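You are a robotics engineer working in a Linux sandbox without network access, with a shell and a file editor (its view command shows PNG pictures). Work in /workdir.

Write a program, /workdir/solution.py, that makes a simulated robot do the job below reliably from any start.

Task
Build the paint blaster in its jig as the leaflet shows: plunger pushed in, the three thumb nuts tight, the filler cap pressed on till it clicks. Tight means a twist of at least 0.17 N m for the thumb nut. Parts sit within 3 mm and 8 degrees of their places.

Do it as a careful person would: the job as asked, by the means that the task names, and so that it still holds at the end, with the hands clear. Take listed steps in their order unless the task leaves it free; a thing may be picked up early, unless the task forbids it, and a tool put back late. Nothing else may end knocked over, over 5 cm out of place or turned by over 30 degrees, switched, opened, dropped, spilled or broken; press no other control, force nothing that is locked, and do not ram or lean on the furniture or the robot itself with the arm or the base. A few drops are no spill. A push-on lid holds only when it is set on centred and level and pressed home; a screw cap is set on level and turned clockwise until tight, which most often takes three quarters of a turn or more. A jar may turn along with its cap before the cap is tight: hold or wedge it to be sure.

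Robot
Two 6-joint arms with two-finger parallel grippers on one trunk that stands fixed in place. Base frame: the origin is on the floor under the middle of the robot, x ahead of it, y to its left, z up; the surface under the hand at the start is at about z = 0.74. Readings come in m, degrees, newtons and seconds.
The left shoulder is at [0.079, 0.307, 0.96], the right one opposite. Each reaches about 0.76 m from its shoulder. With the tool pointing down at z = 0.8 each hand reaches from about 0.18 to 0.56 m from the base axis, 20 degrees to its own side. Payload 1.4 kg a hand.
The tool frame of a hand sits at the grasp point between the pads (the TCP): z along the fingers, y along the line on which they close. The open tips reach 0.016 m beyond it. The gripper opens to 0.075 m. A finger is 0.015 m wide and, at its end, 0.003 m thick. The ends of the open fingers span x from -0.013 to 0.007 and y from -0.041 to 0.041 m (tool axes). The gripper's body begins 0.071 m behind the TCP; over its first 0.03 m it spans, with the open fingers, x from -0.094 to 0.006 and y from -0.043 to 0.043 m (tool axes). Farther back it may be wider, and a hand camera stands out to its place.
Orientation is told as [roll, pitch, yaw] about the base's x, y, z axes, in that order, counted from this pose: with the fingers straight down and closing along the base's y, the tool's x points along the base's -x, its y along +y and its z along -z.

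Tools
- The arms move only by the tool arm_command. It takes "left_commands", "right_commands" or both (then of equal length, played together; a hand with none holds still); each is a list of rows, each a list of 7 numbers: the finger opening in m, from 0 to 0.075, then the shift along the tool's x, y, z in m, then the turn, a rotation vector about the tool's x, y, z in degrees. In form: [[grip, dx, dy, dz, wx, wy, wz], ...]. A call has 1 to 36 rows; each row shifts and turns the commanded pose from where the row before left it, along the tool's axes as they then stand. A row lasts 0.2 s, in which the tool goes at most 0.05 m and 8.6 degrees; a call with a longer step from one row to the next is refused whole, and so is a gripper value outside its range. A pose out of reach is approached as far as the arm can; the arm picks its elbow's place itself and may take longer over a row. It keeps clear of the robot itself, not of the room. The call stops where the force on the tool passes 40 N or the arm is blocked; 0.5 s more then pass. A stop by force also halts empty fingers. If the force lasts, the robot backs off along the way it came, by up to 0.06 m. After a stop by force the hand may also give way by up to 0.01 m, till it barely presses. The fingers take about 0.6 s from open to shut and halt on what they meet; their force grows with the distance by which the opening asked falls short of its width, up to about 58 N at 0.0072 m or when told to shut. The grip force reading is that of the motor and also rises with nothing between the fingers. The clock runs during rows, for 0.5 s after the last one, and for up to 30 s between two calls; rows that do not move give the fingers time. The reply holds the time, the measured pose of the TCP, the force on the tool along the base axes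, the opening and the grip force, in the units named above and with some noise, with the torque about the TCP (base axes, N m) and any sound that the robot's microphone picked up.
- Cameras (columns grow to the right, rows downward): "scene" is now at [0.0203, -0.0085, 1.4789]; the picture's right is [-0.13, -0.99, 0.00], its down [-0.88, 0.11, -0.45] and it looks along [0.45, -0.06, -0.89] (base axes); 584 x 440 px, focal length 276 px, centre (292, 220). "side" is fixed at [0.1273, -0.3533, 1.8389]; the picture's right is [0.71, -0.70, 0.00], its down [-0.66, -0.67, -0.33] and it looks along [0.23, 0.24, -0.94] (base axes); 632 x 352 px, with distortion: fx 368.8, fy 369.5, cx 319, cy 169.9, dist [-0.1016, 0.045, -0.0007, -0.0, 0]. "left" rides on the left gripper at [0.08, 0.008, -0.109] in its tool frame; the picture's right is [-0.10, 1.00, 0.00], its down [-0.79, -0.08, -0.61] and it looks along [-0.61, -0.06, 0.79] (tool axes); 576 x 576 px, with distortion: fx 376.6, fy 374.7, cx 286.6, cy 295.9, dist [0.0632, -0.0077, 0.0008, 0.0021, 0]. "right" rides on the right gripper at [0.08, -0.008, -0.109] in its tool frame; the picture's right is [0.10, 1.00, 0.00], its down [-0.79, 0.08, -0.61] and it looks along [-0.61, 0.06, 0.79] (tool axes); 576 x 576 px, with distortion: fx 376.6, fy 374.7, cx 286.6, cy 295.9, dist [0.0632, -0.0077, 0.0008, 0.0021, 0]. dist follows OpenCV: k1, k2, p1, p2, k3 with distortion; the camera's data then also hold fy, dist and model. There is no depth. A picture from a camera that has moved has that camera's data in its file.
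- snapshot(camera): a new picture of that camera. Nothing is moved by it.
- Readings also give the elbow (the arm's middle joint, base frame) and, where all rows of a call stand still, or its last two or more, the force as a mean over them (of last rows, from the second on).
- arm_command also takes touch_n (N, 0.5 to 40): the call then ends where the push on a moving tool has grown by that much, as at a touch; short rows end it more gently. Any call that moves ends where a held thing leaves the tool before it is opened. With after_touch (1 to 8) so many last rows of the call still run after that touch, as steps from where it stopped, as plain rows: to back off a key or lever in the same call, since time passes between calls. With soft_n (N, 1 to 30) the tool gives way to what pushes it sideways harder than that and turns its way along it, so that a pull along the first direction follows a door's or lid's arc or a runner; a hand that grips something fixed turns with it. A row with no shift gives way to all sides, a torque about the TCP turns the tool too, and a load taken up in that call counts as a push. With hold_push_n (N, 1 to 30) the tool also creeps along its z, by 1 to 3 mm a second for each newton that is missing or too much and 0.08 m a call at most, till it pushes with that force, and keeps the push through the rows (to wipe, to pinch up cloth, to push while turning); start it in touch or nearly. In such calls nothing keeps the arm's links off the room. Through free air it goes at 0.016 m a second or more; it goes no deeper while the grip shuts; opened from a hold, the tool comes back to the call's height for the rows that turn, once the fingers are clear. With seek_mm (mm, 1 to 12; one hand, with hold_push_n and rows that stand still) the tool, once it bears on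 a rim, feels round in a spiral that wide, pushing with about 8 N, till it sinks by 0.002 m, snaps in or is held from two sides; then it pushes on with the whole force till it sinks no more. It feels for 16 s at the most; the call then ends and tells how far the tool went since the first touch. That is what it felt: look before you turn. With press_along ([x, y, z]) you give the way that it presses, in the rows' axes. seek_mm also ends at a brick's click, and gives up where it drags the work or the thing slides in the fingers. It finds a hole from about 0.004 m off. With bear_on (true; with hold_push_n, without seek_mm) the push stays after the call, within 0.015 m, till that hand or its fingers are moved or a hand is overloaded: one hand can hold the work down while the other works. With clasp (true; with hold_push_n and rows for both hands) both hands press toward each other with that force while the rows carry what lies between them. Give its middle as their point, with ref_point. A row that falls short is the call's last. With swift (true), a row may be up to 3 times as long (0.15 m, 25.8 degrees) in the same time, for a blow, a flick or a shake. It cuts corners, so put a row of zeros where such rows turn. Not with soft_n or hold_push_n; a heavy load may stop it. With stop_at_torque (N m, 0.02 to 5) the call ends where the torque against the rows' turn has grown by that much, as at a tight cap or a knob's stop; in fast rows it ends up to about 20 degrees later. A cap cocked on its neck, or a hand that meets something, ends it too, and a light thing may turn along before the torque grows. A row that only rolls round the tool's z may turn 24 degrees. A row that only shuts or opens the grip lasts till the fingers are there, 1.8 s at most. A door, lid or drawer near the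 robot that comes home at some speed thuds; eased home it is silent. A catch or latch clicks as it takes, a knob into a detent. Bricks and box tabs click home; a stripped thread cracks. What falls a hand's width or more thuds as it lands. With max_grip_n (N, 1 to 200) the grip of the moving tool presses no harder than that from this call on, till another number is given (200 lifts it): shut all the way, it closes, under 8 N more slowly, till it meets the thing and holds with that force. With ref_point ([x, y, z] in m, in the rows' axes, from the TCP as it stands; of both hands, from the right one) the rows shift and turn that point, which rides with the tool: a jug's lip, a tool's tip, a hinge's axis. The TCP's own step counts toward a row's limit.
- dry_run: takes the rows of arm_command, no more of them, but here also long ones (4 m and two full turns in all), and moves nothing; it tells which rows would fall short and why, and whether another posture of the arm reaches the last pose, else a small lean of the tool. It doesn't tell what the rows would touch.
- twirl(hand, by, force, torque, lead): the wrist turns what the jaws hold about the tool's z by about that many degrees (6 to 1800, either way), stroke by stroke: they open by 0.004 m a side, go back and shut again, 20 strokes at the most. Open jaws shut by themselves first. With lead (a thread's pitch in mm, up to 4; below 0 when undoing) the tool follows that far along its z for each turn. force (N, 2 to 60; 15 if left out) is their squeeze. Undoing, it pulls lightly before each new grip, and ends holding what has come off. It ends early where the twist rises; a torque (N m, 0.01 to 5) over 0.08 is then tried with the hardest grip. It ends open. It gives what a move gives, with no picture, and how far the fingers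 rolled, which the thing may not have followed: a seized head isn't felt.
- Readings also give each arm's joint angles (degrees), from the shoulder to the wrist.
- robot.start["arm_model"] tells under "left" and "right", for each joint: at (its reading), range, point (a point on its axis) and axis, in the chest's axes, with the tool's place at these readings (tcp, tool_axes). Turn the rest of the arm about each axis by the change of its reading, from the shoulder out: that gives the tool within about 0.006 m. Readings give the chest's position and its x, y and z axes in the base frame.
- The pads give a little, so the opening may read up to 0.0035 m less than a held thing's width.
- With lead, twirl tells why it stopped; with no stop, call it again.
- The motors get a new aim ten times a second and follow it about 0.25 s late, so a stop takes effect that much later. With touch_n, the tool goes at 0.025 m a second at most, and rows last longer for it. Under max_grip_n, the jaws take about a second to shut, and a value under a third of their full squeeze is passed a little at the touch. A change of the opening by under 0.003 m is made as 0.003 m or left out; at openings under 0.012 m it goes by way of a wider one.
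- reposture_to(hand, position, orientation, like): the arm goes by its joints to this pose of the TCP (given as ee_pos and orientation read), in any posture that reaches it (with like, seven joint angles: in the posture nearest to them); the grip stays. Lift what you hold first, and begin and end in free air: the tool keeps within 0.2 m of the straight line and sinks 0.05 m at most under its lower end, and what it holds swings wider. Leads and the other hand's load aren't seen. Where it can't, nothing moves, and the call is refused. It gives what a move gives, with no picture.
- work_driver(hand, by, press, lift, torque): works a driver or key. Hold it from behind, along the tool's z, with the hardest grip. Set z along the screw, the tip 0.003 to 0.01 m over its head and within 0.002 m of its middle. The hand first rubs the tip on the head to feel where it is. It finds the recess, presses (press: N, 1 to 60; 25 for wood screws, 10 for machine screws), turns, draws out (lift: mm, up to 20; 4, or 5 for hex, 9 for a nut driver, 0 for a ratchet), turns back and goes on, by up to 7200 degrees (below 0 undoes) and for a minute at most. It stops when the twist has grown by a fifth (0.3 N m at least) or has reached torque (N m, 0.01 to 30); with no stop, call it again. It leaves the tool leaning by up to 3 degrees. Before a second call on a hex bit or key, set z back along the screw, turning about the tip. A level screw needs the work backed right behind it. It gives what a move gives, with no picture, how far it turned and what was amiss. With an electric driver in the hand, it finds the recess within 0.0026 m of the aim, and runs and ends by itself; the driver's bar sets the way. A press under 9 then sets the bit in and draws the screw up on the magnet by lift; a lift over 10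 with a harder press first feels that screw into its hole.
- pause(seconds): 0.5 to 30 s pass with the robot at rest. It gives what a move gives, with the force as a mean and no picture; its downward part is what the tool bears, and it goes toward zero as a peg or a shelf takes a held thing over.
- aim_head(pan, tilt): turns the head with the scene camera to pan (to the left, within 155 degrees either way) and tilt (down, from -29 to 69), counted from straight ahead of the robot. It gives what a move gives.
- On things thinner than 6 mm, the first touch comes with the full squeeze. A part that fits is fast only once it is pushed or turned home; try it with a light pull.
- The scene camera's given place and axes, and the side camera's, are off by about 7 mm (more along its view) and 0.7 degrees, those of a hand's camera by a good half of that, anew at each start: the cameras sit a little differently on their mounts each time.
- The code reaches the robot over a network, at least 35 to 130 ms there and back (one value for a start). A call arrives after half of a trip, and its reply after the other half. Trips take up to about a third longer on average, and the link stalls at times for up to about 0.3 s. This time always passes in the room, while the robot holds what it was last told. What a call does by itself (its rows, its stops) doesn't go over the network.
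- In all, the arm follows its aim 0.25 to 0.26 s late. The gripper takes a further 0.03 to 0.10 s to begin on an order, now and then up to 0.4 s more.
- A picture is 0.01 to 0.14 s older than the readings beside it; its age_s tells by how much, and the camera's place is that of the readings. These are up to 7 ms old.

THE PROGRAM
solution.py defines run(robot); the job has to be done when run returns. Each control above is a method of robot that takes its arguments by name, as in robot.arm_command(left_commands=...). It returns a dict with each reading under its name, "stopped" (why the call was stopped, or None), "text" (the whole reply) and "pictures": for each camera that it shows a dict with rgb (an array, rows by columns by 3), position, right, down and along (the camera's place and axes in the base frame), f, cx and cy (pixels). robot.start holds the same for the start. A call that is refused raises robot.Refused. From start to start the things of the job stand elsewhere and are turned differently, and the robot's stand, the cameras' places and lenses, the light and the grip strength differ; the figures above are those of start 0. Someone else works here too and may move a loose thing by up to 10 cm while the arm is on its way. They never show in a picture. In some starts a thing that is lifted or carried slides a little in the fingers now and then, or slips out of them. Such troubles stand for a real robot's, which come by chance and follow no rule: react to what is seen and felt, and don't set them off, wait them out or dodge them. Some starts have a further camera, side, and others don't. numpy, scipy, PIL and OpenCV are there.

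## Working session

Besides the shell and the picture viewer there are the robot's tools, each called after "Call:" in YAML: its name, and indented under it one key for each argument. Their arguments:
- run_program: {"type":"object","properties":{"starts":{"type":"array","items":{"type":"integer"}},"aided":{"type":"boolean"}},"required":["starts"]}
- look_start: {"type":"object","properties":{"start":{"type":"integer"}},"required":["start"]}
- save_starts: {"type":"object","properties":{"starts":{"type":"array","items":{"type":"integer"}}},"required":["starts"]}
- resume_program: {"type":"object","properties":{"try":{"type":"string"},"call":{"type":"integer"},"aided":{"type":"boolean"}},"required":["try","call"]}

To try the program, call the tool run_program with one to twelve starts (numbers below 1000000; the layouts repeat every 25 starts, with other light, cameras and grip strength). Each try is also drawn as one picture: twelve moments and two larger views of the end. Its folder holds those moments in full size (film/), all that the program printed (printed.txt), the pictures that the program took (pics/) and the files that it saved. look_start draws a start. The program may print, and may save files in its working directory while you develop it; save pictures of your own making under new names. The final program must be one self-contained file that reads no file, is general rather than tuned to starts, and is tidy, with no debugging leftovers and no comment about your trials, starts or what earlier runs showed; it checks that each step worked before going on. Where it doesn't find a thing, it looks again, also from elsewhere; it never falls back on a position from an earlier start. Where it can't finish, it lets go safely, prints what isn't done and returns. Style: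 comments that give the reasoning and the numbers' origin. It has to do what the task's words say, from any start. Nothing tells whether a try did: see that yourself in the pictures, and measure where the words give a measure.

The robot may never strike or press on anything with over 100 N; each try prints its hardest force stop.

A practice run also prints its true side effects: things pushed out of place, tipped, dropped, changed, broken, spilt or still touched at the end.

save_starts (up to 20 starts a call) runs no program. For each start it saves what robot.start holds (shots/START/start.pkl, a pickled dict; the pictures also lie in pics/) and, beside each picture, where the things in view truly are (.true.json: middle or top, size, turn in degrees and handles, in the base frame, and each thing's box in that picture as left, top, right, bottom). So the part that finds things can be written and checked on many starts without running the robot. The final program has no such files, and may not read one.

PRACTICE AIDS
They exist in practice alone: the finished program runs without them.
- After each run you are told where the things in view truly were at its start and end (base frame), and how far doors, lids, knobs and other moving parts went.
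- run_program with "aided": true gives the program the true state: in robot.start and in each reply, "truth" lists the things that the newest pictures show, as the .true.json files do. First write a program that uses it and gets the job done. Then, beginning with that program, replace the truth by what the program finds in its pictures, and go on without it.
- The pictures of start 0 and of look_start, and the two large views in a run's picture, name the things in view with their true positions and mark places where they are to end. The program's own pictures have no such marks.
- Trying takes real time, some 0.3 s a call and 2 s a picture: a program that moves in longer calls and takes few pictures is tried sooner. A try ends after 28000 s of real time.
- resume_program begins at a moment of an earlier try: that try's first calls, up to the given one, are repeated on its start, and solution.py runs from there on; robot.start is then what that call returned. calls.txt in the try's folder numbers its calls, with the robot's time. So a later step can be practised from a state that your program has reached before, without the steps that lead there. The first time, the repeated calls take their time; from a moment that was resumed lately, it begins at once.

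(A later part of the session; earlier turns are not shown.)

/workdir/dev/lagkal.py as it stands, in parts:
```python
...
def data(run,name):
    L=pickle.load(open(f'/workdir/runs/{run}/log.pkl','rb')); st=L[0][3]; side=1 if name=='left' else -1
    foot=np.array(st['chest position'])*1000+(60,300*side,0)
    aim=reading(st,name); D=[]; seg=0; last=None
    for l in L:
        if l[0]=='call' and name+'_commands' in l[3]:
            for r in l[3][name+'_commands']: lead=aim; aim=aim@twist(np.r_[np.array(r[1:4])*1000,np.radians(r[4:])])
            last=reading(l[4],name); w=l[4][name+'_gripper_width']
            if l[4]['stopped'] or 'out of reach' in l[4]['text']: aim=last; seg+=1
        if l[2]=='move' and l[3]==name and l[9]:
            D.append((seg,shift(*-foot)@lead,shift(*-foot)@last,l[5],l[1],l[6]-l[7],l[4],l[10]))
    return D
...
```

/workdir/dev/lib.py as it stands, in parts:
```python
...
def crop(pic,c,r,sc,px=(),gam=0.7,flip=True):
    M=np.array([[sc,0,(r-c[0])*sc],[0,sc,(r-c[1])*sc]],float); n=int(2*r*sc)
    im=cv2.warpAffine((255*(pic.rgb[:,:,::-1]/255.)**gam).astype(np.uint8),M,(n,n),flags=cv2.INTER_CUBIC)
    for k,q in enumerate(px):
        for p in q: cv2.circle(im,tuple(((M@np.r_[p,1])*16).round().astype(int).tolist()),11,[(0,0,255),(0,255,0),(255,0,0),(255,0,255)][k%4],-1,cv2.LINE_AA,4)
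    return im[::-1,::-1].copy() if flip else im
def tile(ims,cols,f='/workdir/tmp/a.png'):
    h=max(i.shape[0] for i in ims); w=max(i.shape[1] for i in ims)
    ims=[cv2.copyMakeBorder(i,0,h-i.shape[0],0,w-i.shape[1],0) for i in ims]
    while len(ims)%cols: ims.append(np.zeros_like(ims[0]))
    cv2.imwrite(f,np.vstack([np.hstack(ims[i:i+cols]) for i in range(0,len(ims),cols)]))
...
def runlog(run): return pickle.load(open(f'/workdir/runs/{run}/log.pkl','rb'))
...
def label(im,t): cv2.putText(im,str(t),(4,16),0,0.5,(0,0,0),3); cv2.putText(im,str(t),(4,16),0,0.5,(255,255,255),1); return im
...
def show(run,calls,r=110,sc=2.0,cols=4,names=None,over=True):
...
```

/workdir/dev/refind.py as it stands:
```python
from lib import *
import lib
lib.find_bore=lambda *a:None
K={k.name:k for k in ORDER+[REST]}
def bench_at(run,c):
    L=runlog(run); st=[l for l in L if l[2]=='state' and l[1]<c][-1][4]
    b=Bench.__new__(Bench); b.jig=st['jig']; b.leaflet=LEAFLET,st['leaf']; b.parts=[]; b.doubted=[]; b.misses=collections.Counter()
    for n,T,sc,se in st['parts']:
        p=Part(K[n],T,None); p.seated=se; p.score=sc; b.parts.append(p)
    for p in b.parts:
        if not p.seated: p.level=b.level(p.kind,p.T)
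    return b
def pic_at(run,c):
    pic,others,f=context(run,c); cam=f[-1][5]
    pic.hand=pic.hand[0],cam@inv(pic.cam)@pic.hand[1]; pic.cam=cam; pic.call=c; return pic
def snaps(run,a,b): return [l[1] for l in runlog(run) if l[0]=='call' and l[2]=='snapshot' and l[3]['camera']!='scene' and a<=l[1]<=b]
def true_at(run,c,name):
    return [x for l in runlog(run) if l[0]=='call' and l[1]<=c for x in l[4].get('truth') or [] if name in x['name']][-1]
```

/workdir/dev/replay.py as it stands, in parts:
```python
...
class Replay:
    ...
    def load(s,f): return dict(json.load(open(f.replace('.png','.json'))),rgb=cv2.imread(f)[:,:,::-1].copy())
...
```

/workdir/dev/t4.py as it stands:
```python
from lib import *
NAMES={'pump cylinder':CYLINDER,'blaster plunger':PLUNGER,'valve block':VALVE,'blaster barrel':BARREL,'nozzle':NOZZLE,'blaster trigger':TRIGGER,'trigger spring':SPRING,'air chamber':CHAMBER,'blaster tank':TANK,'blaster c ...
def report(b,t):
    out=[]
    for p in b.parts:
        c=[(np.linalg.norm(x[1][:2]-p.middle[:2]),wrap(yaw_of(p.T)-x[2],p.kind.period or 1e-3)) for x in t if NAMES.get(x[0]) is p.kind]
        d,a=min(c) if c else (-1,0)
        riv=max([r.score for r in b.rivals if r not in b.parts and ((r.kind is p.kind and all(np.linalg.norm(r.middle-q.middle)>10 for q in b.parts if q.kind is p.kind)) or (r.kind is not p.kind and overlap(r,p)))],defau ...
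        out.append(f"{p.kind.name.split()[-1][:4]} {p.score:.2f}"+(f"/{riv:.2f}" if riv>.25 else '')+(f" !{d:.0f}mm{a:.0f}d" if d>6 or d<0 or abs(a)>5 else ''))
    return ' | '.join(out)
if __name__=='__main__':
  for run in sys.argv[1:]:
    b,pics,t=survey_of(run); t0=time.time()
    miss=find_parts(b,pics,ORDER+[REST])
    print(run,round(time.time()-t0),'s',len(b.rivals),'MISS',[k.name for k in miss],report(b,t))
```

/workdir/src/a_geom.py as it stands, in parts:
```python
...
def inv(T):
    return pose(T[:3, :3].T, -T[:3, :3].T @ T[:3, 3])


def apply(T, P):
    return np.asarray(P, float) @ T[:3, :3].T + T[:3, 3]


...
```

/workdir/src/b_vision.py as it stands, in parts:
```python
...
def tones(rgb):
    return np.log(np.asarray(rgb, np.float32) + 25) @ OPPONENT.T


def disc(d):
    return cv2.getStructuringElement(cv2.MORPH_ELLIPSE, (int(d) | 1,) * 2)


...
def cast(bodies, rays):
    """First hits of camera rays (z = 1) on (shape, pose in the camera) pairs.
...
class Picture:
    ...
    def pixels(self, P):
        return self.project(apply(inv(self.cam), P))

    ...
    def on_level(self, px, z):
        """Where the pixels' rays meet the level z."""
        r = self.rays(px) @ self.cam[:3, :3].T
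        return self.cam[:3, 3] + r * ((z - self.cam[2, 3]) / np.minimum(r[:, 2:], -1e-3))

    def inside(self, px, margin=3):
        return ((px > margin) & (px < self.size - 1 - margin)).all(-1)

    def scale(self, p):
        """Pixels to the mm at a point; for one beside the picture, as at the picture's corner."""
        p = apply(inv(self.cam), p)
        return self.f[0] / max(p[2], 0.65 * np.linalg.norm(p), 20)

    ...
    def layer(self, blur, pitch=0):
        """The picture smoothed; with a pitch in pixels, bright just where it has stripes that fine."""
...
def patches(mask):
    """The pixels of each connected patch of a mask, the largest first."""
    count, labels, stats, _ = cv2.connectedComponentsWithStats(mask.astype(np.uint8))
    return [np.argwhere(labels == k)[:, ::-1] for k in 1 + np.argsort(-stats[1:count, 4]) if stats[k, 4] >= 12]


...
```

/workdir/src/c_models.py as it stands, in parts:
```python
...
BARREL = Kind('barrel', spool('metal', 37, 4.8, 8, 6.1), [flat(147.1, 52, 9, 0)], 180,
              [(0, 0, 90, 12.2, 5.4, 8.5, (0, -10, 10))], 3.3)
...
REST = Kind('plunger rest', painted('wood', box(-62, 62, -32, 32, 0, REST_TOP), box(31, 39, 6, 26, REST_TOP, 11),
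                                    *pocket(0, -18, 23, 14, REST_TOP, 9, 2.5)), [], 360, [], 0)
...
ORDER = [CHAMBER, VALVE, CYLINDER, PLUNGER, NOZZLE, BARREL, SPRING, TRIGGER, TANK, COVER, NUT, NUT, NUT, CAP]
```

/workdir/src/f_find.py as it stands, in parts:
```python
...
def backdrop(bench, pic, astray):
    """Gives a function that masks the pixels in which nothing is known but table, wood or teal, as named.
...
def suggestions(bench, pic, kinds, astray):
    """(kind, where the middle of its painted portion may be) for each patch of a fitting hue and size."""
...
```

```bash
cd /workdir/dev; W=190 ./P 029_start142 0 9999 'PLAN barrel|AGAIN|nudge|take barrel|FOUND' | sed -n 3,60p; python - <<'E'
from refind import *
prev=None
for l in runlog('029_start142'):
    if l[0]=='call':
        for x in l[4].get('truth') or []:
            if 'barrel' in x['name'] and (o:=(x['centre'],x['yaw'],x['tilt']))!=prev: print(l[1],o); prev=o
E
```

```text
101 AGAIN pump cylinder the pump cylinder is not where it was
112 FOUND [('pump cylinder', [520, -173, 754], (0.75), True)] MISSING []
137 AGAIN plunger the plunger is beyond this grasp
237 nudge barrel (270, 30, 0) -1.66 0.00
240 take barrel 22 0.18 [10.5 -10.7 0.2 0 0 6.3]
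240 AGAIN barrel the barrel is not where it was
247 FOUND [('barrel', [703, 155, 748], (0.35), False), ('barrel', [707, 122, 748], (0.36), False)] MISSING ['barrel']
249 FOUND [('barrel', [703, 155, 748], (0.34), False), ('barrel', [709, 129, 748], (0.34), False), ('barrel', [707, 122, 748], (0.34), False)] MISSING ['barrel']
251 FOUND [('barrel', [703, 155, 748], (0.33), False), ('barrel', [709, 129, 748], (0.33), False), ('barrel', [591, 171, 748], 0, False), ('barrel', [707, 122, 748], (0.35), True)] MISSING [
251 AGAIN barrel the barrel is out of reach
255 FOUND [('barrel', [563, 44, 762], 0, False), ('barrel', [703, 116, 748], (0.35), False), ('barrel', [715, 119, 748], (0.27), False)] MISSING ['barrel']
257 FOUND [('barrel', [563, 44, 762], 0, False), ('barrel', [703, 116, 748], (0.35), False), ('barrel', [711, 115, 748], (0.34), False), ('barrel', [715, 119, 748], (0.32), False), ('barrel'
259 FOUND [('barrel', [565, 37, 763], (0.21), False), ('barrel', [703, 116, 748], (0.34), False), ('barrel', [711, 115, 748], (0.37), False), ('barrel', [575, 143, 748], (0.2), False), ('bar
259 nudge barrel (240, 60, 0) 13.30 0.00
261 take barrel 22 0.21 [-2.1 -9.5 0.3 0 0 -8.8]
261 AGAIN barrel the barrel is not where it was
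268 FOUND [('barrel', [574, 170, 757], (0.37), False), ('barrel', [705, 217, 748], (0.37), False), ('barrel', [703, 232, 748], (0.38), False)] MISSING ['barrel']
270 FOUND [('barrel', [574, 174, 757], (0.32), False), ('barrel', [705, 217, 748], (0.37), False), ('barrel', [707, 227, 748], (0.31), False), ('barrel', [703, 232, 748], (0.37), False)] MIS
272 FOUND [('barrel', [573, 164, 755], (0.32), False), ('barrel', [705, 217, 748], (0.38), False), ('barrel', [707, 227, 748], (0.32), False), ('barrel', [703, 232, 748], (0.38), False), ('b
272 nudge barrel (90, 60, 0) 1.20 0.00
274 take barrel 22 0.37 [-0.6 -8.7 -0.3 0 0.3 0.4]
276 take barrel 0 0.36 [-0.7 -7.6 -1.6 0 -0.3 2.5]
276 AGAIN barrel the barrel is beyond this grasp
279 AGAIN barrel the barrel is out of reach
283 FOUND [('barrel', [563, 104, 759], 0, False), ('barrel', [703, 195, 748], (0.38), False), ('barrel', [709, 179, 748], (0.37), False)] MISSING ['barrel']
285 FOUND [('barrel', [563, 104, 759], 0, False), ('barrel', [703, 195, 748], (0.37), False), ('barrel', [713, 199, 748], (0.37), False), ('barrel', [709, 179, 748], (0.36), False)] MISSING 
287 FOUND [('barrel', [563, 104, 759], 0, False), ('barrel', [703, 195, 748], (0.37), True), ('barrel', [713, 199, 748], (0.34), False), ('barrel', [709, 179, 748], (0.35), False)] MISSING [
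287 AGAIN barrel the barrel is out of reach
291 FOUND [('barrel', [560, 101, 759], 0, False), ('barrel', [709, 196, 748], (0.3), False), ('barrel', [704, 189, 748], (0.3), False)] MISSING ['barrel']
293 FOUND [('barrel', [563, 103, 757], (0.33), False), ('barrel', [709, 196, 748], (0.29), False), ('barrel', [708, 180, 748], (0.37), False), ('barrel', [704, 189, 748], (0.3), False)] MISS
295 FOUND [('barrel', [565, 108, 761], (0.29), False), ('barrel', [709, 196, 748], (0.27), False), ('barrel', [708, 180, 748], (0.35), False), ('barrel', [577, 147, 749], (0.27), False), ('b
295 nudge barrel (90, 30, 0) 0.59 0.00
297 take barrel 22 0.37 [-6 -8.1 -0.3 0 0 -0.2]
299 take barrel 0 0.26 [-2.4 0.1 -1.4 0 0.1 6.4]
299 AGAIN barrel the barrel is not where it was
306 FOUND [('barrel', [710, 195, 748], (0.25), False), ('barrel', [703, 211, 748], (0.36), False)] MISSING ['barrel']
308 FOUND [('barrel', [710, 195, 748], (0.24), False), ('barrel', [708, 206, 748], (0.28), False), ('barrel', [703, 211, 748], (0.35), False)] MISSING ['barrel']
310 FOUND [('barrel', [710, 195, 748], (0.21), False), ('barrel', [708, 206, 748], (0.26), False), ('barrel', [703, 211, 748], (0.36), True), ('barrel', [700, 206, 748], (0.29), False)] MISS
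310 AGAIN barrel the barrel is out of reach
314 FOUND [('barrel', [708, 196, 748], (0.3), False), ('barrel', [703, 221, 748], (0.3), False)] MISSING ['barrel']
316 FOUND [('barrel', [708, 226, 748], (0.36), False), ('barrel', [708, 196, 748], (0.3), False), ('barrel', [703, 221, 748], (0.29), False)] MISSING ['barrel']
318 FOUND [('barrel', [708, 226, 748], (0.36), True), ('barrel', [708, 196, 748], (0.29), False), ('barrel', [576, 165, 748], (0.35), False), ('barrel', [703, 221, 748], (0.3), False)] MISSI
318 AGAIN barrel the barrel is out of reach
322 FOUND [('barrel', [710, 227, 748], (0.31), False), ('barrel', [703, 231, 748], (0.3), False)] MISSING ['barrel']
324 FOUND [('barrel', [710, 227, 748], (0.28), False), ('barrel', [708, 215, 748], (0.23), False), ('barrel', [703, 231, 748], (0.27), False)] MISSING ['barrel']
326 FOUND [('barrel', [710, 227, 748], (0.28), False), ('barrel', [708, 215, 748], (0.22), False), ('barrel', [703, 231, 748], (0.29), False)] MISSING ['barrel']
372 FOUND [('barrel', [310, 423, 748], (0.07), False), ('barrel', [399, 255, 748], 0, False), ('barrel', [293, 468, 748], (0.25), False), ('barrel', [591, 164, 748], 0, False), ('barrel', [6
372 PLAN barrel right 41 12.20 True
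375 take barrel 22 0.57 [8.5 -5.2 -1.2 -0.1 -0.1 -0.3]
377 take barrel 0 0.65 [2.1 -1.2 -1.8 0 0.2 0.1]
421 AGAIN trigger the trigger is beyond this grasp
424 nudge trigger (270, 100, 25) 3.77 45.48
439 FOUND [('trigger', [622, -60, 746], (0.74), True)] MISSING []
1 ([0.659, -0.231, 0.748], -127.0, 0)
383 ([0.656, -0.231, 0.774], -127.0, 1)
385 ([0.482, 0.022, 0.792], -90.0, 1)
387 ([0.483, 0.023, 0.772], -90.0, 0)
389 ([0.482, 0.023, 0.766], -90.0, 0)
390 ([0.483, 0.024, 0.765], -90.0, 0)
412 ([0.482, 0.024, 0.765], -90.0, 0)
473 ([0.483, 0.024, 0.765], -90.0, 0)
477 ([0.483, 0.022, 0.765], -90.0, 0)
515 ([0.483, 0.023, 0.765], -90.0, 0)
542 ([0.483, 0.024, 0.765], -90.0, 0)
544 ([0.483, 0.023, 0.765], -90.0, 0)
545 ([0.482, 0.023, 0.765], -90.0, 0)
546 ([0.482, 0.024, 0.765], -90.0, 0)
548 ([0.482, 0.023, 0.765], -91.0, 0)
550 ([0.482, 0.024, 0.765], -90.0, 0)
551 ([0.482, 0.023, 0.765], -91.0, 0)
553 ([0.482, 0.024, 0.765], -91.0, 0)
554 ([0.482, 0.023, 0.765], -91.0, 0)
556 ([0.482, 0.023, 0.765], -90.0, 0)
557 ([0.482, 0.023, 0.765], -91.0, 0)
562 ([0.482, 0.023, 0.765], -90.0, 0)
574 ([0.482, 0.022, 0.765], -90.0, 0)
605 ([0.482, 0.023, 0.765], -90.0, 0)
608 ([0.482, 0.024, 0.765], -90.0, 0)
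609 ([0.482, 0.023, 0.765], -90.0, 0)
610 ([0.482, 0.023, 0.765], -91.0, 0)
611 ([0.483, 0.024, 0.765], -90.0, 0)
612 ([0.482, 0.023, 0.765], -90.0, 0)
614 ([0.482, 0.024, 0.765], -91.0, 0)
615 ([0.482, 0.023, 0.765], -91.0, 0)
616 ([0.482, 0.024, 0.765], -91.0, 0)
617 ([0.482, 0.024, 0.765], -90.0, 0)
619 ([0.482, 0.023, 0.765], -90.0, 0)
620 ([0.482, 0.024, 0.765], -90.0, 0)
622 ([0.482, 0.023, 0.765], -90.0, 0)
624 ([0.483, 0.023, 0.765], -90.0, 0)
625 ([0.482, 0.023, 0.765], -91.0, 0)
630 ([0.482, 0.024, 0.765], -90.0, 0)
668 ([0.482, 0.023, 0.765], -91.0, 0)
673 ([0.482, 0.023, 0.765], -90.0, 0)
674 ([0.482, 0.023, 0.765], -91.0, 0)
678 ([0.482, 0.024, 0.765], -91.0, 0)
679 ([0.482, 0.023, 0.765], -91.0, 0)
720 ([0.483, 0.023, 0.765], -90.0, 0)
```

```bash
cd /workdir/dev; python - <<'E'
from refind import *
import re
for l in runlog('029_start142'):
    if l[2]=='say' and l[3].startswith('FOUND') and l[1] in (48,50,52,372): print(l[1],re.findall(r"\('barrel'[^)]*\)[^)]*\)",l[3].replace('np.float64','')))
b=bench_at('029_start142',240); print(b.leaflet[1], true_at('029_start142',1,'leaf'))
show('029_start142',[240,274,276,297],r=150,sc=1.8,cols=2,names=['barrel'])
E
```

```text
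372 ["('barrel', [310.0, 423.0, 748.0], (0.07), False)", "('barrel', [399.0, 255.0, 748.0], 0.0, False), ('barrel', [293.0, 468.0, 748.0], (0.25)", "('barrel', [591.0, 164.0, 748.0], 0.0, False), ('barrel', [697.0, 113.0, 748.0], (0.39)", "('barrel', [695.0, 8.0, 748.0], (0.38), False)", "('barrel', [758.0, 276.0, 748.0], (0.38), False)", "('barrel', [650.0, -230.0, 748.0], (0.63), True)"]Traceback (most recent call last):
  File "<stdin>", line 5, in <module>
  File "/workdir/dev/refind.py", line 18, in true_at
    return [x for l in runlog(run) if l[0]=='call' and l[1]<=c for x in l[4].get('truth') or [] if name in x['name']][-1]
           ~~~~~~~~~~~~~~~~~~~~~~~~~~~~~~~~~~~~~~~~~~~~~~~~~~~~~~~~~~~~~~~~~~~~~~~~~~~~~~~~~~~~~~~~~~~~~~~~~~~~~~~~~~^^^^
IndexError: list index out of range
```

View /workdir/tmp/a.png

```text
The path /workdir/tmp/a.png does not exist. Please provide a valid path.
```

```bash
cd /workdir/dev; python - <<'E'
from refind import *
import re
for l in runlog('029_start142'):
    if l[2]=='say' and l[3].startswith('FOUND') and l[1]<100: print(l[1],re.findall(r"\('barrel', \[[^\]]*\], [^,]*, \w+\)",l[3].replace('np.float64','')))
b=bench_at('029_start142',240); print(b.leaflet[1],b.jig); print({x['name'] for l in runlog('029_start142') if l[0]=='call' for x in l[4].get('truth') or []})
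show('029_start142',[240,274,276,297],r=150,sc=1.8,cols=2,names=['barrel'])
E
```

```text
49 []
49 ["('barrel', [479.0, -120.0, 748.0], (0.22), False)", "('barrel', [587.0, 207.0, 748.0], (0.24), False)", "('barrel', [478.0, -103.0, 748.0], (0.29), False)", "('barrel', [354.0, 370.0, 748.0], (0.26), False)", "('barrel', [590.0, 164.0, 748.0], (0.33), False)", "('barrel', [359.0, -414.0, 748.0], (0.18), False)", "('barrel', [562.0, -134.0, 748.0], (0.42), False)", "('barrel', [698.0, 146.0, 748.0], (0.35), True)", "('barrel', [711.0, -476.0, 748.0], (0.22), False)", "('barrel', [575.0, -139.0, 748.0], (0.32), False)", "('barrel', [588.0, 356.0, 748.0], (0.22), False)", "('barrel', [453.0, 419.0, 748.0], (0.16), False)", "('barrel', [753.0, -537.0, 748.0], (0.23), False)", "('barrel', [547.0, -248.0, 748.0], (0.2), False)", "('barrel', [619.0, 355.0, 752.0], (0.33), False)", "('barrel', [633.0, 352.0, 748.0], (0.42), False)", "('barrel', [564.0, -142.0, 748.0], (0.45), False)"]
[[  1.     0.02   0.   707.59]
 [ -0.02   1.    -0.    56.38]
 [ -0.     0.     1.   737.93]
 [  0.     0.     0.     1.  ]] [[ -0.01   1.     0.   435.48]
 [ -1.    -0.01   0.   178.95]
 [  0.     0.     1.   748.  ]
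 [  0.     0.     0.     1.  ]]
{'filler cap', 'valve block', 'blaster barrel', 'blaster tank', 'air chamber', 'plunger rest', 'thumb nut', 'nozzle', 'pump cylinder', 'blaster trigger', 'blaster plunger', 'studded blaster shell', 'blaster cover', 'trigger spring', 'blaster leaflet'}
```

View /workdir/tmp/a.png

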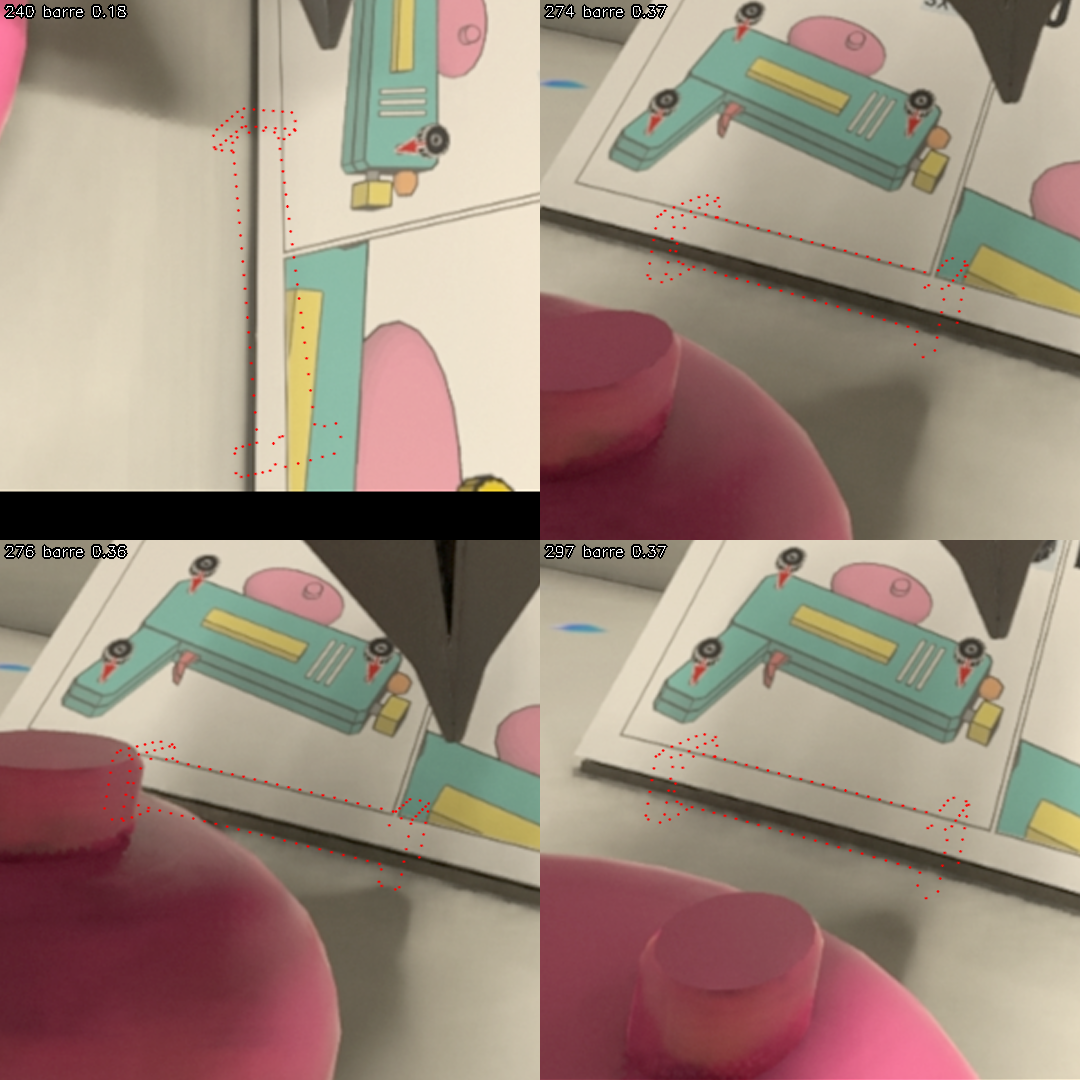

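```bash
cd /workdir/dev; cat > scores.py <<'E'
from refind import *
import re
N={'air chamber':'air chamber','valve block':'valve block','pump cylinder':'pump cylinder','nozzle':'nozzle','barrel':'blaster barrel','spring':'trigger spring','trigger':'blaster trigger','tank':'blaster tank','filler cap':'filler cap','thumb nut':'thumb nut','cover':'blaster cover','plunger':'blaster plunger','plunger rest':'plunger rest'}
T=collections.defaultdict(list); F=collections.defaultdict(list); M=[]
for run in sorted(glob.glob('/workdir/runs/'+(sys.argv[1] if sys.argv[1:] else '02[7-9]')+'*')):
    try: L=runlog(run.split('/')[-1])
    except Exception: continue
    seen=collections.defaultdict(list)
    for l in L:
        if l[0]=='call':
            for x in l[4].get('truth') or []: seen[x['name']].append(np.array(x['centre'])*1000)
        if l[2]=='say' and l[3].startswith('FOUND'):
            found,miss=l[3][6:].replace('np.float64','').split(' MISSING ')
            if l[1]<60 and eval(miss): M.append((run[-3:],miss))
            for n,p,s,t in eval(found):
                ok=any(np.linalg.norm((q-p)[:2])<25 for q in seen[N[n]][-60:])
                if ok and t: T[n].append(s)
                if t and not ok: F[n].append((s,run[-3:],l[1],p[:2]))
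for n in N: print(n,len(T[n]),np.sort(T[n])[:6],np.median(T[n]),'FALSE',[f for f in F[n] if f[1]!='142' or f[2]<60])
print(M)
E
python scores.py; python - <<'E'
from refind import *
run='029_start142'; b=bench_at(run,60); b.parts=[p for p in b.parts if p.kind is REST]; p=np.array([655,-231,748.]); ims=[]
for c in snaps(run,1,49):
    try: pic=pic_at(run,c)
    except Exception as e:
        L=runlog(run); f=[l for l in L if l[2]=='fit' and l[3]==c]; print(c,'no',len(f)); continue
    px=pic.pixels(p)
    if pic.inside(px) and pic.scale(p)>0.5:
        h=[(k.name,q.round()) for k,q in suggestions(b,pic,[BARREL],False) if np.linalg.norm(q-p)<60]
        print(c,px,pic.scale(p),h); ims.append(label(crop(pic,px,80,2.0),c))
tile(ims,4)
E
```

```text
air chamber 25 [0.71 0.71 0.71 0.72 0.73 0.74] 0.77 FALSE [(0.73, '160', 61, [605.0, 10.0])]
valve block 30 [0.28 0.37 0.43 0.45 0.49 0.5 ] 0.61 FALSE [(0.64, '160', 52, [497.0, -293.0])]
pump cylinder 31 [0.56 0.59 0.64 0.65 0.65 0.66] 0.71 FALSE [(0.32, '133', 45, [754.0, 222.0]), (0.74, '160', 52, [375.0, -215.0]), (0.75, '160', 161, [407.0, -124.0])]
nozzle 26 [0.6  0.61 0.62 0.63 0.63 0.64] 0.66 FALSE [(0.62, '160', 52, [282.0, -289.0])]
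barrel 26 [0.45 0.46 0.47 0.48 0.52 0.54] 0.64 FALSE [(0.34, '138', 40, [713.0, 251.0]), (0.35, '142', 49, [698.0, 146.0]), (0.73, '160', 52, [281.0, -191.0])]
spring 32 [0.3  0.33 0.33 0.35 0.37 0.4 ] 0.54 FALSE [(0.36, '143', 796, [383.0, 100.0]), (0.52, '160', 52, [535.0, 298.0])]
trigger 27 [0.6  0.64 0.64 0.65 0.65 0.66] 0.71 FALSE [(0.75, '160', 344, [395.0, 141.0]), (0.6, '160', 360, [396.0, 141.0])]
tank 24 [0.46 0.52 0.52 0.54 0.54 0.55] 0.575 FALSE [(0.63, '160', 52, [252.0, 201.0])]
filler cap 26 [0.6  0.61 0.65 0.7  0.7  0.71] 0.73 FALSE [(0.28, '122', 732, [380.0, -64.0]), (0.28, '122', 785, [379.0, -54.0]), (0.28, '122', 838, [577.0, 191.0]), (0.36, '122', 852, [604.0, 328.0]), (0.36, '122', 865, [600.0, 309.0]), (0.3, '122', 915, [604.0, 328.0]), (0.31, '122', 968, [603.0, 329.0]), (0.41, '122', 1026, [605.0, 334.0])]
thumb nut 74 [0.4  0.5  0.62 0.66 0.66 0.69] 0.78 FALSE [(0.75, '160', 52, [236.0, 6.0]), (0.8, '160', 52, [299.0, -377.0]), (0.8, '160', 52, [583.0, 67.0]), (0.74, '169', 49, [565.0, -359.0])]
cover 26 [0.56 0.57 0.58 0.59 0.61 0.61] 0.63 FALSE [(0.6, '160', 52, [286.0, 395.0])]
plunger 36 [0.43 0.44 0.49 0.5  0.52 0.52] 0.59 FALSE [(0.52, '160', 52, [638.0, 351.0]), (0.29, '169', 410, [225.0, 108.0]), (0.29, '169', 513, [225.0, 108.0])]
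plunger rest 23 [0.63 0.66 0.66 0.67 0.67 0.67] 0.73 FALSE [(0.73, '160', 49, [508.0, 442.0])]
[('140', "['plunger']"), ('143', "['pump cylinder', 'plunger']"), ('169', "['pump cylinder']")]
5 [237.68 305.27] 0.5653027323437095 []
9 [549.24 327.26] 0.8318963401401984 []
11 [212.25 389.51] 0.7104602050758918 []
22 [289.28 227.25] 1.0517215171700411 []
24 [112.53 183.93] 1.243624543579287 []
26 [536.99 231.85] 1.1404943752375996 []
28 [308.58 249.43] 0.8884220640685667 []
30 [182.96 268.19] 0.6887835624224563 []
32 [454.37 410.95] 0.7634069441256939 []
34 [287.02 294.46] 0.5540283038393581 []
```

View /workdir/tmp/a.png

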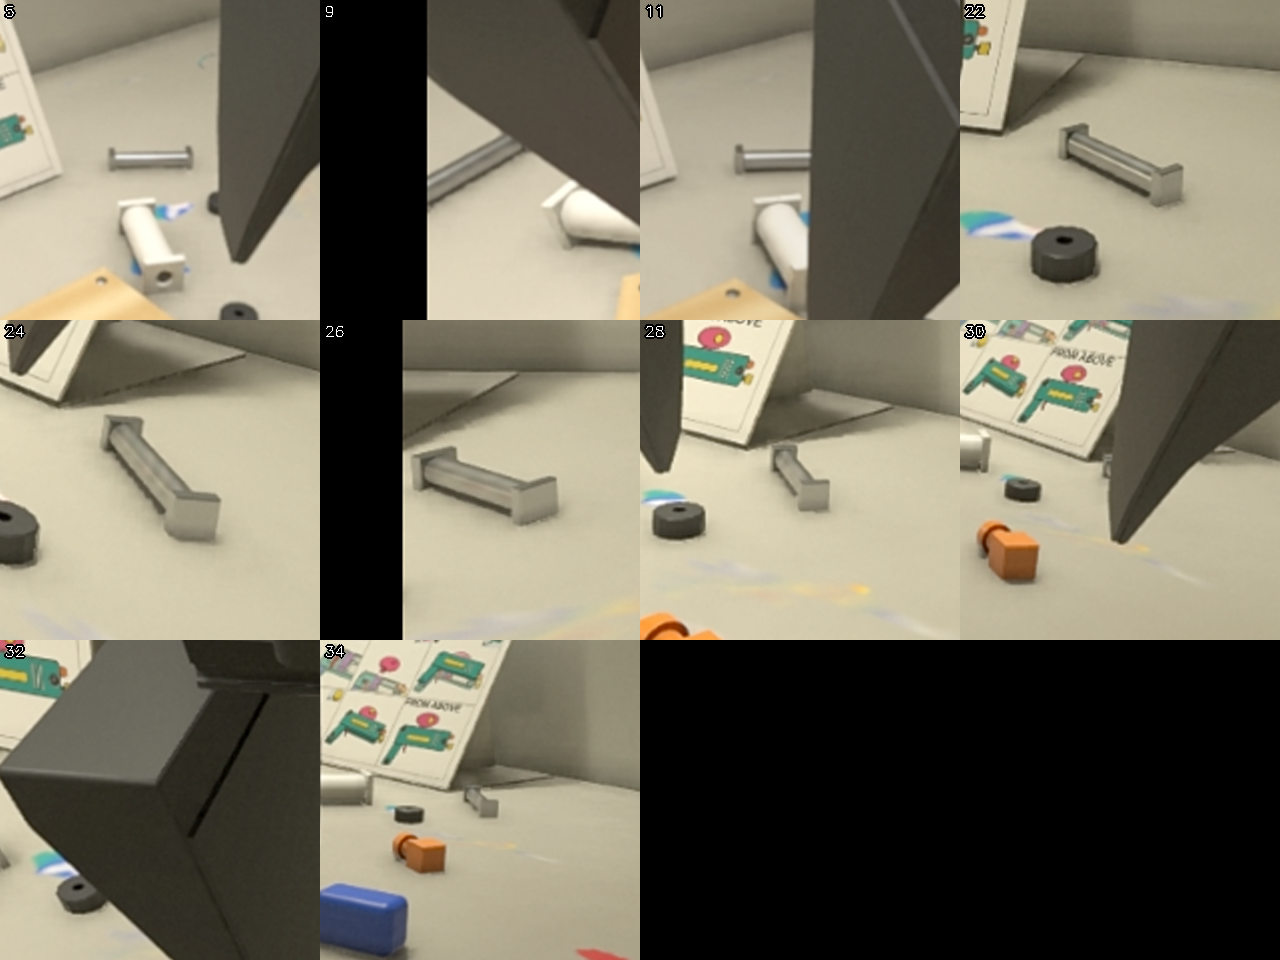

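```bash
cd /workdir/dev; python - <<'E'
from refind import *
import lib
run='029_start142'; b=bench_at(run,60); b.parts=[p for p in b.parts if p.kind is REST]; p=np.array([655,-231,748.]); ims=[]
for c in (22,24,26,28):
    pic=pic_at(run,c); before=backdrop(b,pic,False); table=before('table')
    tone = tones(pic.layer(0.9))
    sharp = np.hypot(*np.gradient(tone[..., 0])) > 0.035
    gaudy = np.linalg.norm(tone[..., 1:] - np.median(tone[table][:, 1:], axis=0), axis=2) > 0.25
    grey = sharp & before('table', 'wood') & (cv2.dilate(gaudy.astype(np.uint8), disc(7)) == 0)
    grey = (grey | (before('wood', 'teal') & ~gaudy)).astype(np.uint8)
    g=cv2.morphologyEx(cv2.morphologyEx(grey, cv2.MORPH_CLOSE, disc(11)), cv2.MORPH_OPEN, disc(5))
    for px in patches(g):
        (x,y),sides,_=cv2.minAreaRect(pic.on_level(px,748)[:,:2].astype(np.float32))
        if np.hypot(x-655,y+231)<80: print(c,x,y,sides,1.35*np.linalg.norm(BARREL.size)+14,pic.cam[:3,3])
    im=pic.rgb[:,:,::-1].copy(); im[~table,1]//=2; im[g>0,2]=255; ims.append(im[::-1,::-1].copy())
tile(ims,2)
E
```

```text
22 717.1749267578125 -199.3336181640625 (252.0930938720703, 81.70567321777344) 118.46592745962676 [ 321.7  -283.35  884.7 ]
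24 725.6627807617188 -194.26834106445312 (257.6235656738281, 75.23463439941406) 118.46592745962676 [ 374.48 -373.81  888.06]
26 698.44970703125 -213.8682403564453 (217.96920776367188, 61.72993469238281) 118.46592745962676 [ 311.14 -375.38  883.55]
28 688.165771484375 -210.73504638671875 (184.2292022705078, 68.32801055908203) 118.46592745962676 [ 331.51 -474.81  885.71]
28 628.253173828125 -155.86239624023438 (54.3125114440918, 9.235855102539062) 118.46592745962676 [ 331.51 -474.81  885.71]
```

View /workdir/tmp/a.png

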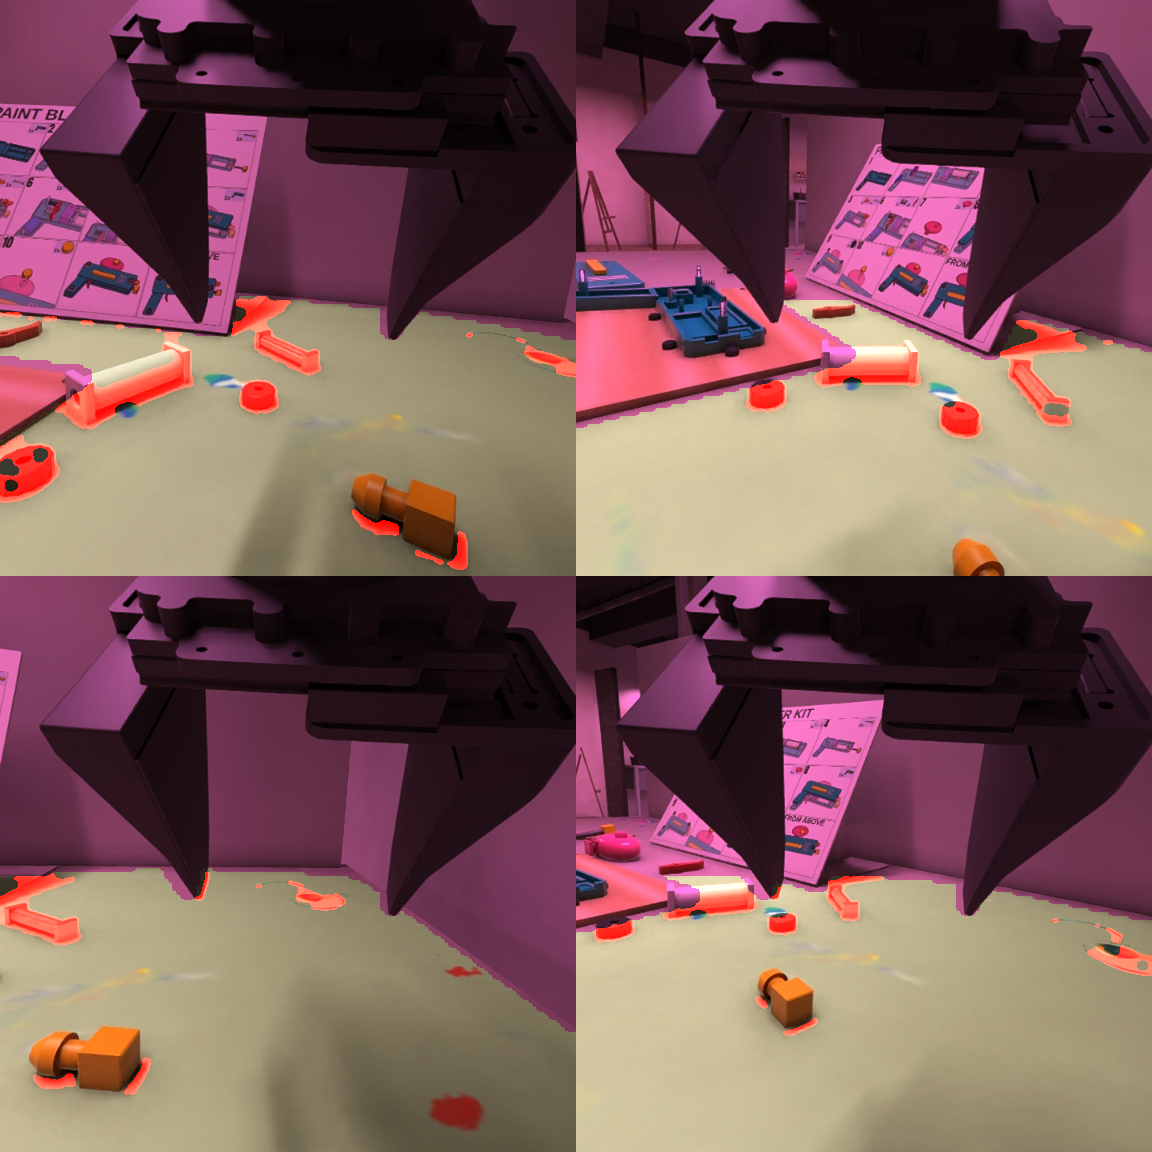

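```bash
cd /workdir/dev; cat > hintrate.py <<'E'
from refind import *
N={'air chamber':'air chamber','valve block':'valve block','pump cylinder':'pump cylinder','nozzle':'nozzle','barrel':'blaster barrel','spring':'trigger spring','trigger':'blaster trigger','tank':'blaster tank','filler cap':'filler cap','thumb nut':'thumb nut','cover':'blaster cover','plunger':'blaster plunger'}
R=[]
for run in sorted(glob.glob('/workdir/runs/02[89]*')):
    run=run.split('/')[-1]
    try: L=runlog(run)
    except Exception: continue
    end=[l[1] for l in L if l[2]=='state'][0]; b=bench_at(run,end+1); parts=[p for p in b.parts if p.kind is not REST and p.score>0.44]; b.parts=[p for p in b.parts if p.kind is REST]
    for c in snaps(run,1,end):
        try: pic=pic_at(run,c)
        except Exception: continue
        H=list(suggestions(b,pic,dict.fromkeys(ORDER),False))
        for p in parts:
            V=apply(p.T,p.kind.shape.verts[::3]); px=pic.pixels(V); P=apply(inv(pic.cam),V)
            if not pic.inside(px).all() or P[:,2].min()<50: continue
            if (cast([(s,inv(pic.cam)@T) for s,T in [pic.hand,*b.furniture]],P/P[:,2:])[0]<P[:,2]).any(): continue
            q=apply(p.T,p.kind.patch); d=pic.cam[:3,3]-q; e=min([np.linalg.norm((h-q)[:2]) for k,h in H if k is p.kind],default=99)
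            R.append((p.kind.name,np.linalg.norm(d),np.degrees(np.arcsin(d[2]/np.linalg.norm(d))),e<7+0.12*p.kind.size[0]+3,run[-3:],c,e))
pickle.dump(R,open('/workdir/tmp/hint.pkl','wb'))
E
time python hintrate.py; python - <<'E'
import pickle,numpy as np
R=pickle.load(open('/workdir/tmp/hint.pkl','rb'))
for ks in (['pump cylinder'],['barrel'],['spring'],['thumb nut'],['plunger'],['air chamber','valve block','nozzle','trigger','tank','filler cap','cover']):
    A=np.array([r[1:4] for r in R if r[0] in ks],float); print(ks)
    for lo,hi in ((0,25),(25,33),(33,42),(42,55),(55,90)):
        print(f'  el {lo}-{hi}',' '.join(f'{int(A[m,2].sum()):3d}/{m.sum():<3d}' for a,b in ((0,280),(280,360),(360,440),(440,520),(520,600)) for m in [(A[:,1]>=lo)&(A[:,1]<hi)&(A[:,0]>=a)&(A[:,0]<b)]))
E
```

```text
['pump cylinder']
  el 0-25   0/0     1/2     2/4     1/4     0/4  
  el 25-33   3/7     0/1     0/1     1/1     0/0  
  el 33-42   5/6     0/0     0/0     2/2     2/4  
  el 42-55   0/0     1/1     3/3     1/2     0/0  
  el 55-90   0/0     1/1     5/5     0/0     0/0  
['barrel']
  el 0-25   0/0     1/2     2/4     0/1     0/4  
  el 25-33   2/2     2/3     1/2     1/1     0/0  
  el 33-42   0/0     0/0     1/2     3/4     2/4  
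  el 42-55   1/1     1/1     4/4     2/2     0/0  
  el 55-90   0/0     5/6     5/5     0/0     0/0  
['spring']
  el 0-25   0/0     1/2     0/2     1/4     0/4  
  el 25-33   1/1     1/1     2/2     2/3     0/2  
  el 33-42   6/6     0/0    11/11    4/4    12/15 
  el 42-55   0/0     0/0     9/9     4/4     0/0  
  el 55-90   0/0     1/1     0/0     0/0     0/0  
['thumb nut']
  el 0-25   0/0     2/3     2/6     0/10    0/8  
  el 25-33   6/6     6/6     2/3     2/8     1/2  
  el 33-42   1/1     2/2    17/20    8/12   17/19 
  el 42-55   0/0    16/17   19/21   11/12    0/0  
  el 55-90   0/0    14/14   27/27    3/3     0/0  
['plunger']
  el 0-25   0/0     0/2     0/5     0/6     0/2  
  el 25-33   1/1     0/0     0/0     3/3     0/3  
  el 33-42   0/0     0/0     2/2     3/3     5/6  
  el 42-55   0/0     0/0     6/6     2/2     1/1  
  el 55-90   0/0     3/3     1/1     0/0     0/0  
['air chamber', 'valve block', 'nozzle', 'trigger', 'tank', 'filler cap', 'cover']
  el 0-25   0/0    11/14   19/24   15/23    3/21 
  el 25-33  12/12   12/12   13/13   14/15    3/7  
  el 33-42  12/12    7/7    35/35   32/32   25/35 
  el 42-55   3/3    13/13   34/34   18/18    2/2  
  el 55-90   0/0    19/20   26/34    1/1     0/0  
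real	1m31.979s
user	1m29.239s
sys	0m2.841s
```

```bash
cd /workdir/dev; cat cover.py; cat cover2.py | head -40
```

```text
from t5 import *
import t4
def views(b,angle=0):
    out=[]
    b.make_way=lambda a:None
    def travel(arm,T): arm._T=T
    b.travel=travel
    def look(arm):
        p=Picture(b.robot.start['pictures'][arm.name]); p.cam=arm._T@arm.seat(); p.hand=hand_shape(75,'fingers roots body'),arm._T; p.arm=arm; out.append(p); return p
    b.look=look
    survey.__globals__['find_parts']=lambda *a:None
    survey(b,[],angle); return out
def seen(b,pic,P,r=35):
    ok=np.ones(len(P),bool)
    for d in ((r,0,0),(-r,0,0),(0,r,0),(0,-r,0)):
        Q=P+d; C=apply(inv(pic.cam),Q); px=pic.project(C)
        o=pic.inside(px,8)&(C[:,2]>20)&(np.hypot(C[:,0],C[:,1])<1.3*C[:,2])
        dep=cast([(s,inv(pic.cam)@T) for s,T in [pic.hand,PLATE]],C/np.maximum(C[:,2:],1))[0]
        ok&=o&(dep>C[:,2])
    return ok*pic.f[0]/np.linalg.norm(P-pic.cam[:3,3],axis=1)
ALL=[]
for s in range(25):
    b=true_bench(s)
    ALL+=[apply(inv(b.jig),p.middle) for p in b.parts if p.kind is not REST]
ALL=np.array(ALL)
if __name__=='__main__':
  for s in (0,1,2,3,5,10,13,19,23):
    b=true_bench(s); b.parts=[]; t0=time.time(); pics=views(b)
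    P=apply(b.jig,ALL*(1,1,0)); S=np.sort(np.array([seen(b,p,P) for p in pics if p]),0)[::-1]
    bad=S[0]<0.85
    print(s,round(time.time()-t0),b.jig[:2,3],len(pics),'none',(S[0]==0).sum(),'far',bad.sum(),'second<0.65',(S[1]<0.65).sum(), P[bad][:6,:2].round().tolist())
  for p in pics: print(p.arm.name,p.hand[1][:3,3],p.arm.joints(p.hand[1]).round())
from cover import *
B=[true_bench(s) for s in range(25)]
for b in B:
    P=np.array([p.middle for p in b.parts if p.kind is not REST]); print(b.jig[:2,3],P[:,:2].min(0).round(),P[:,:2].max(0).round())
```

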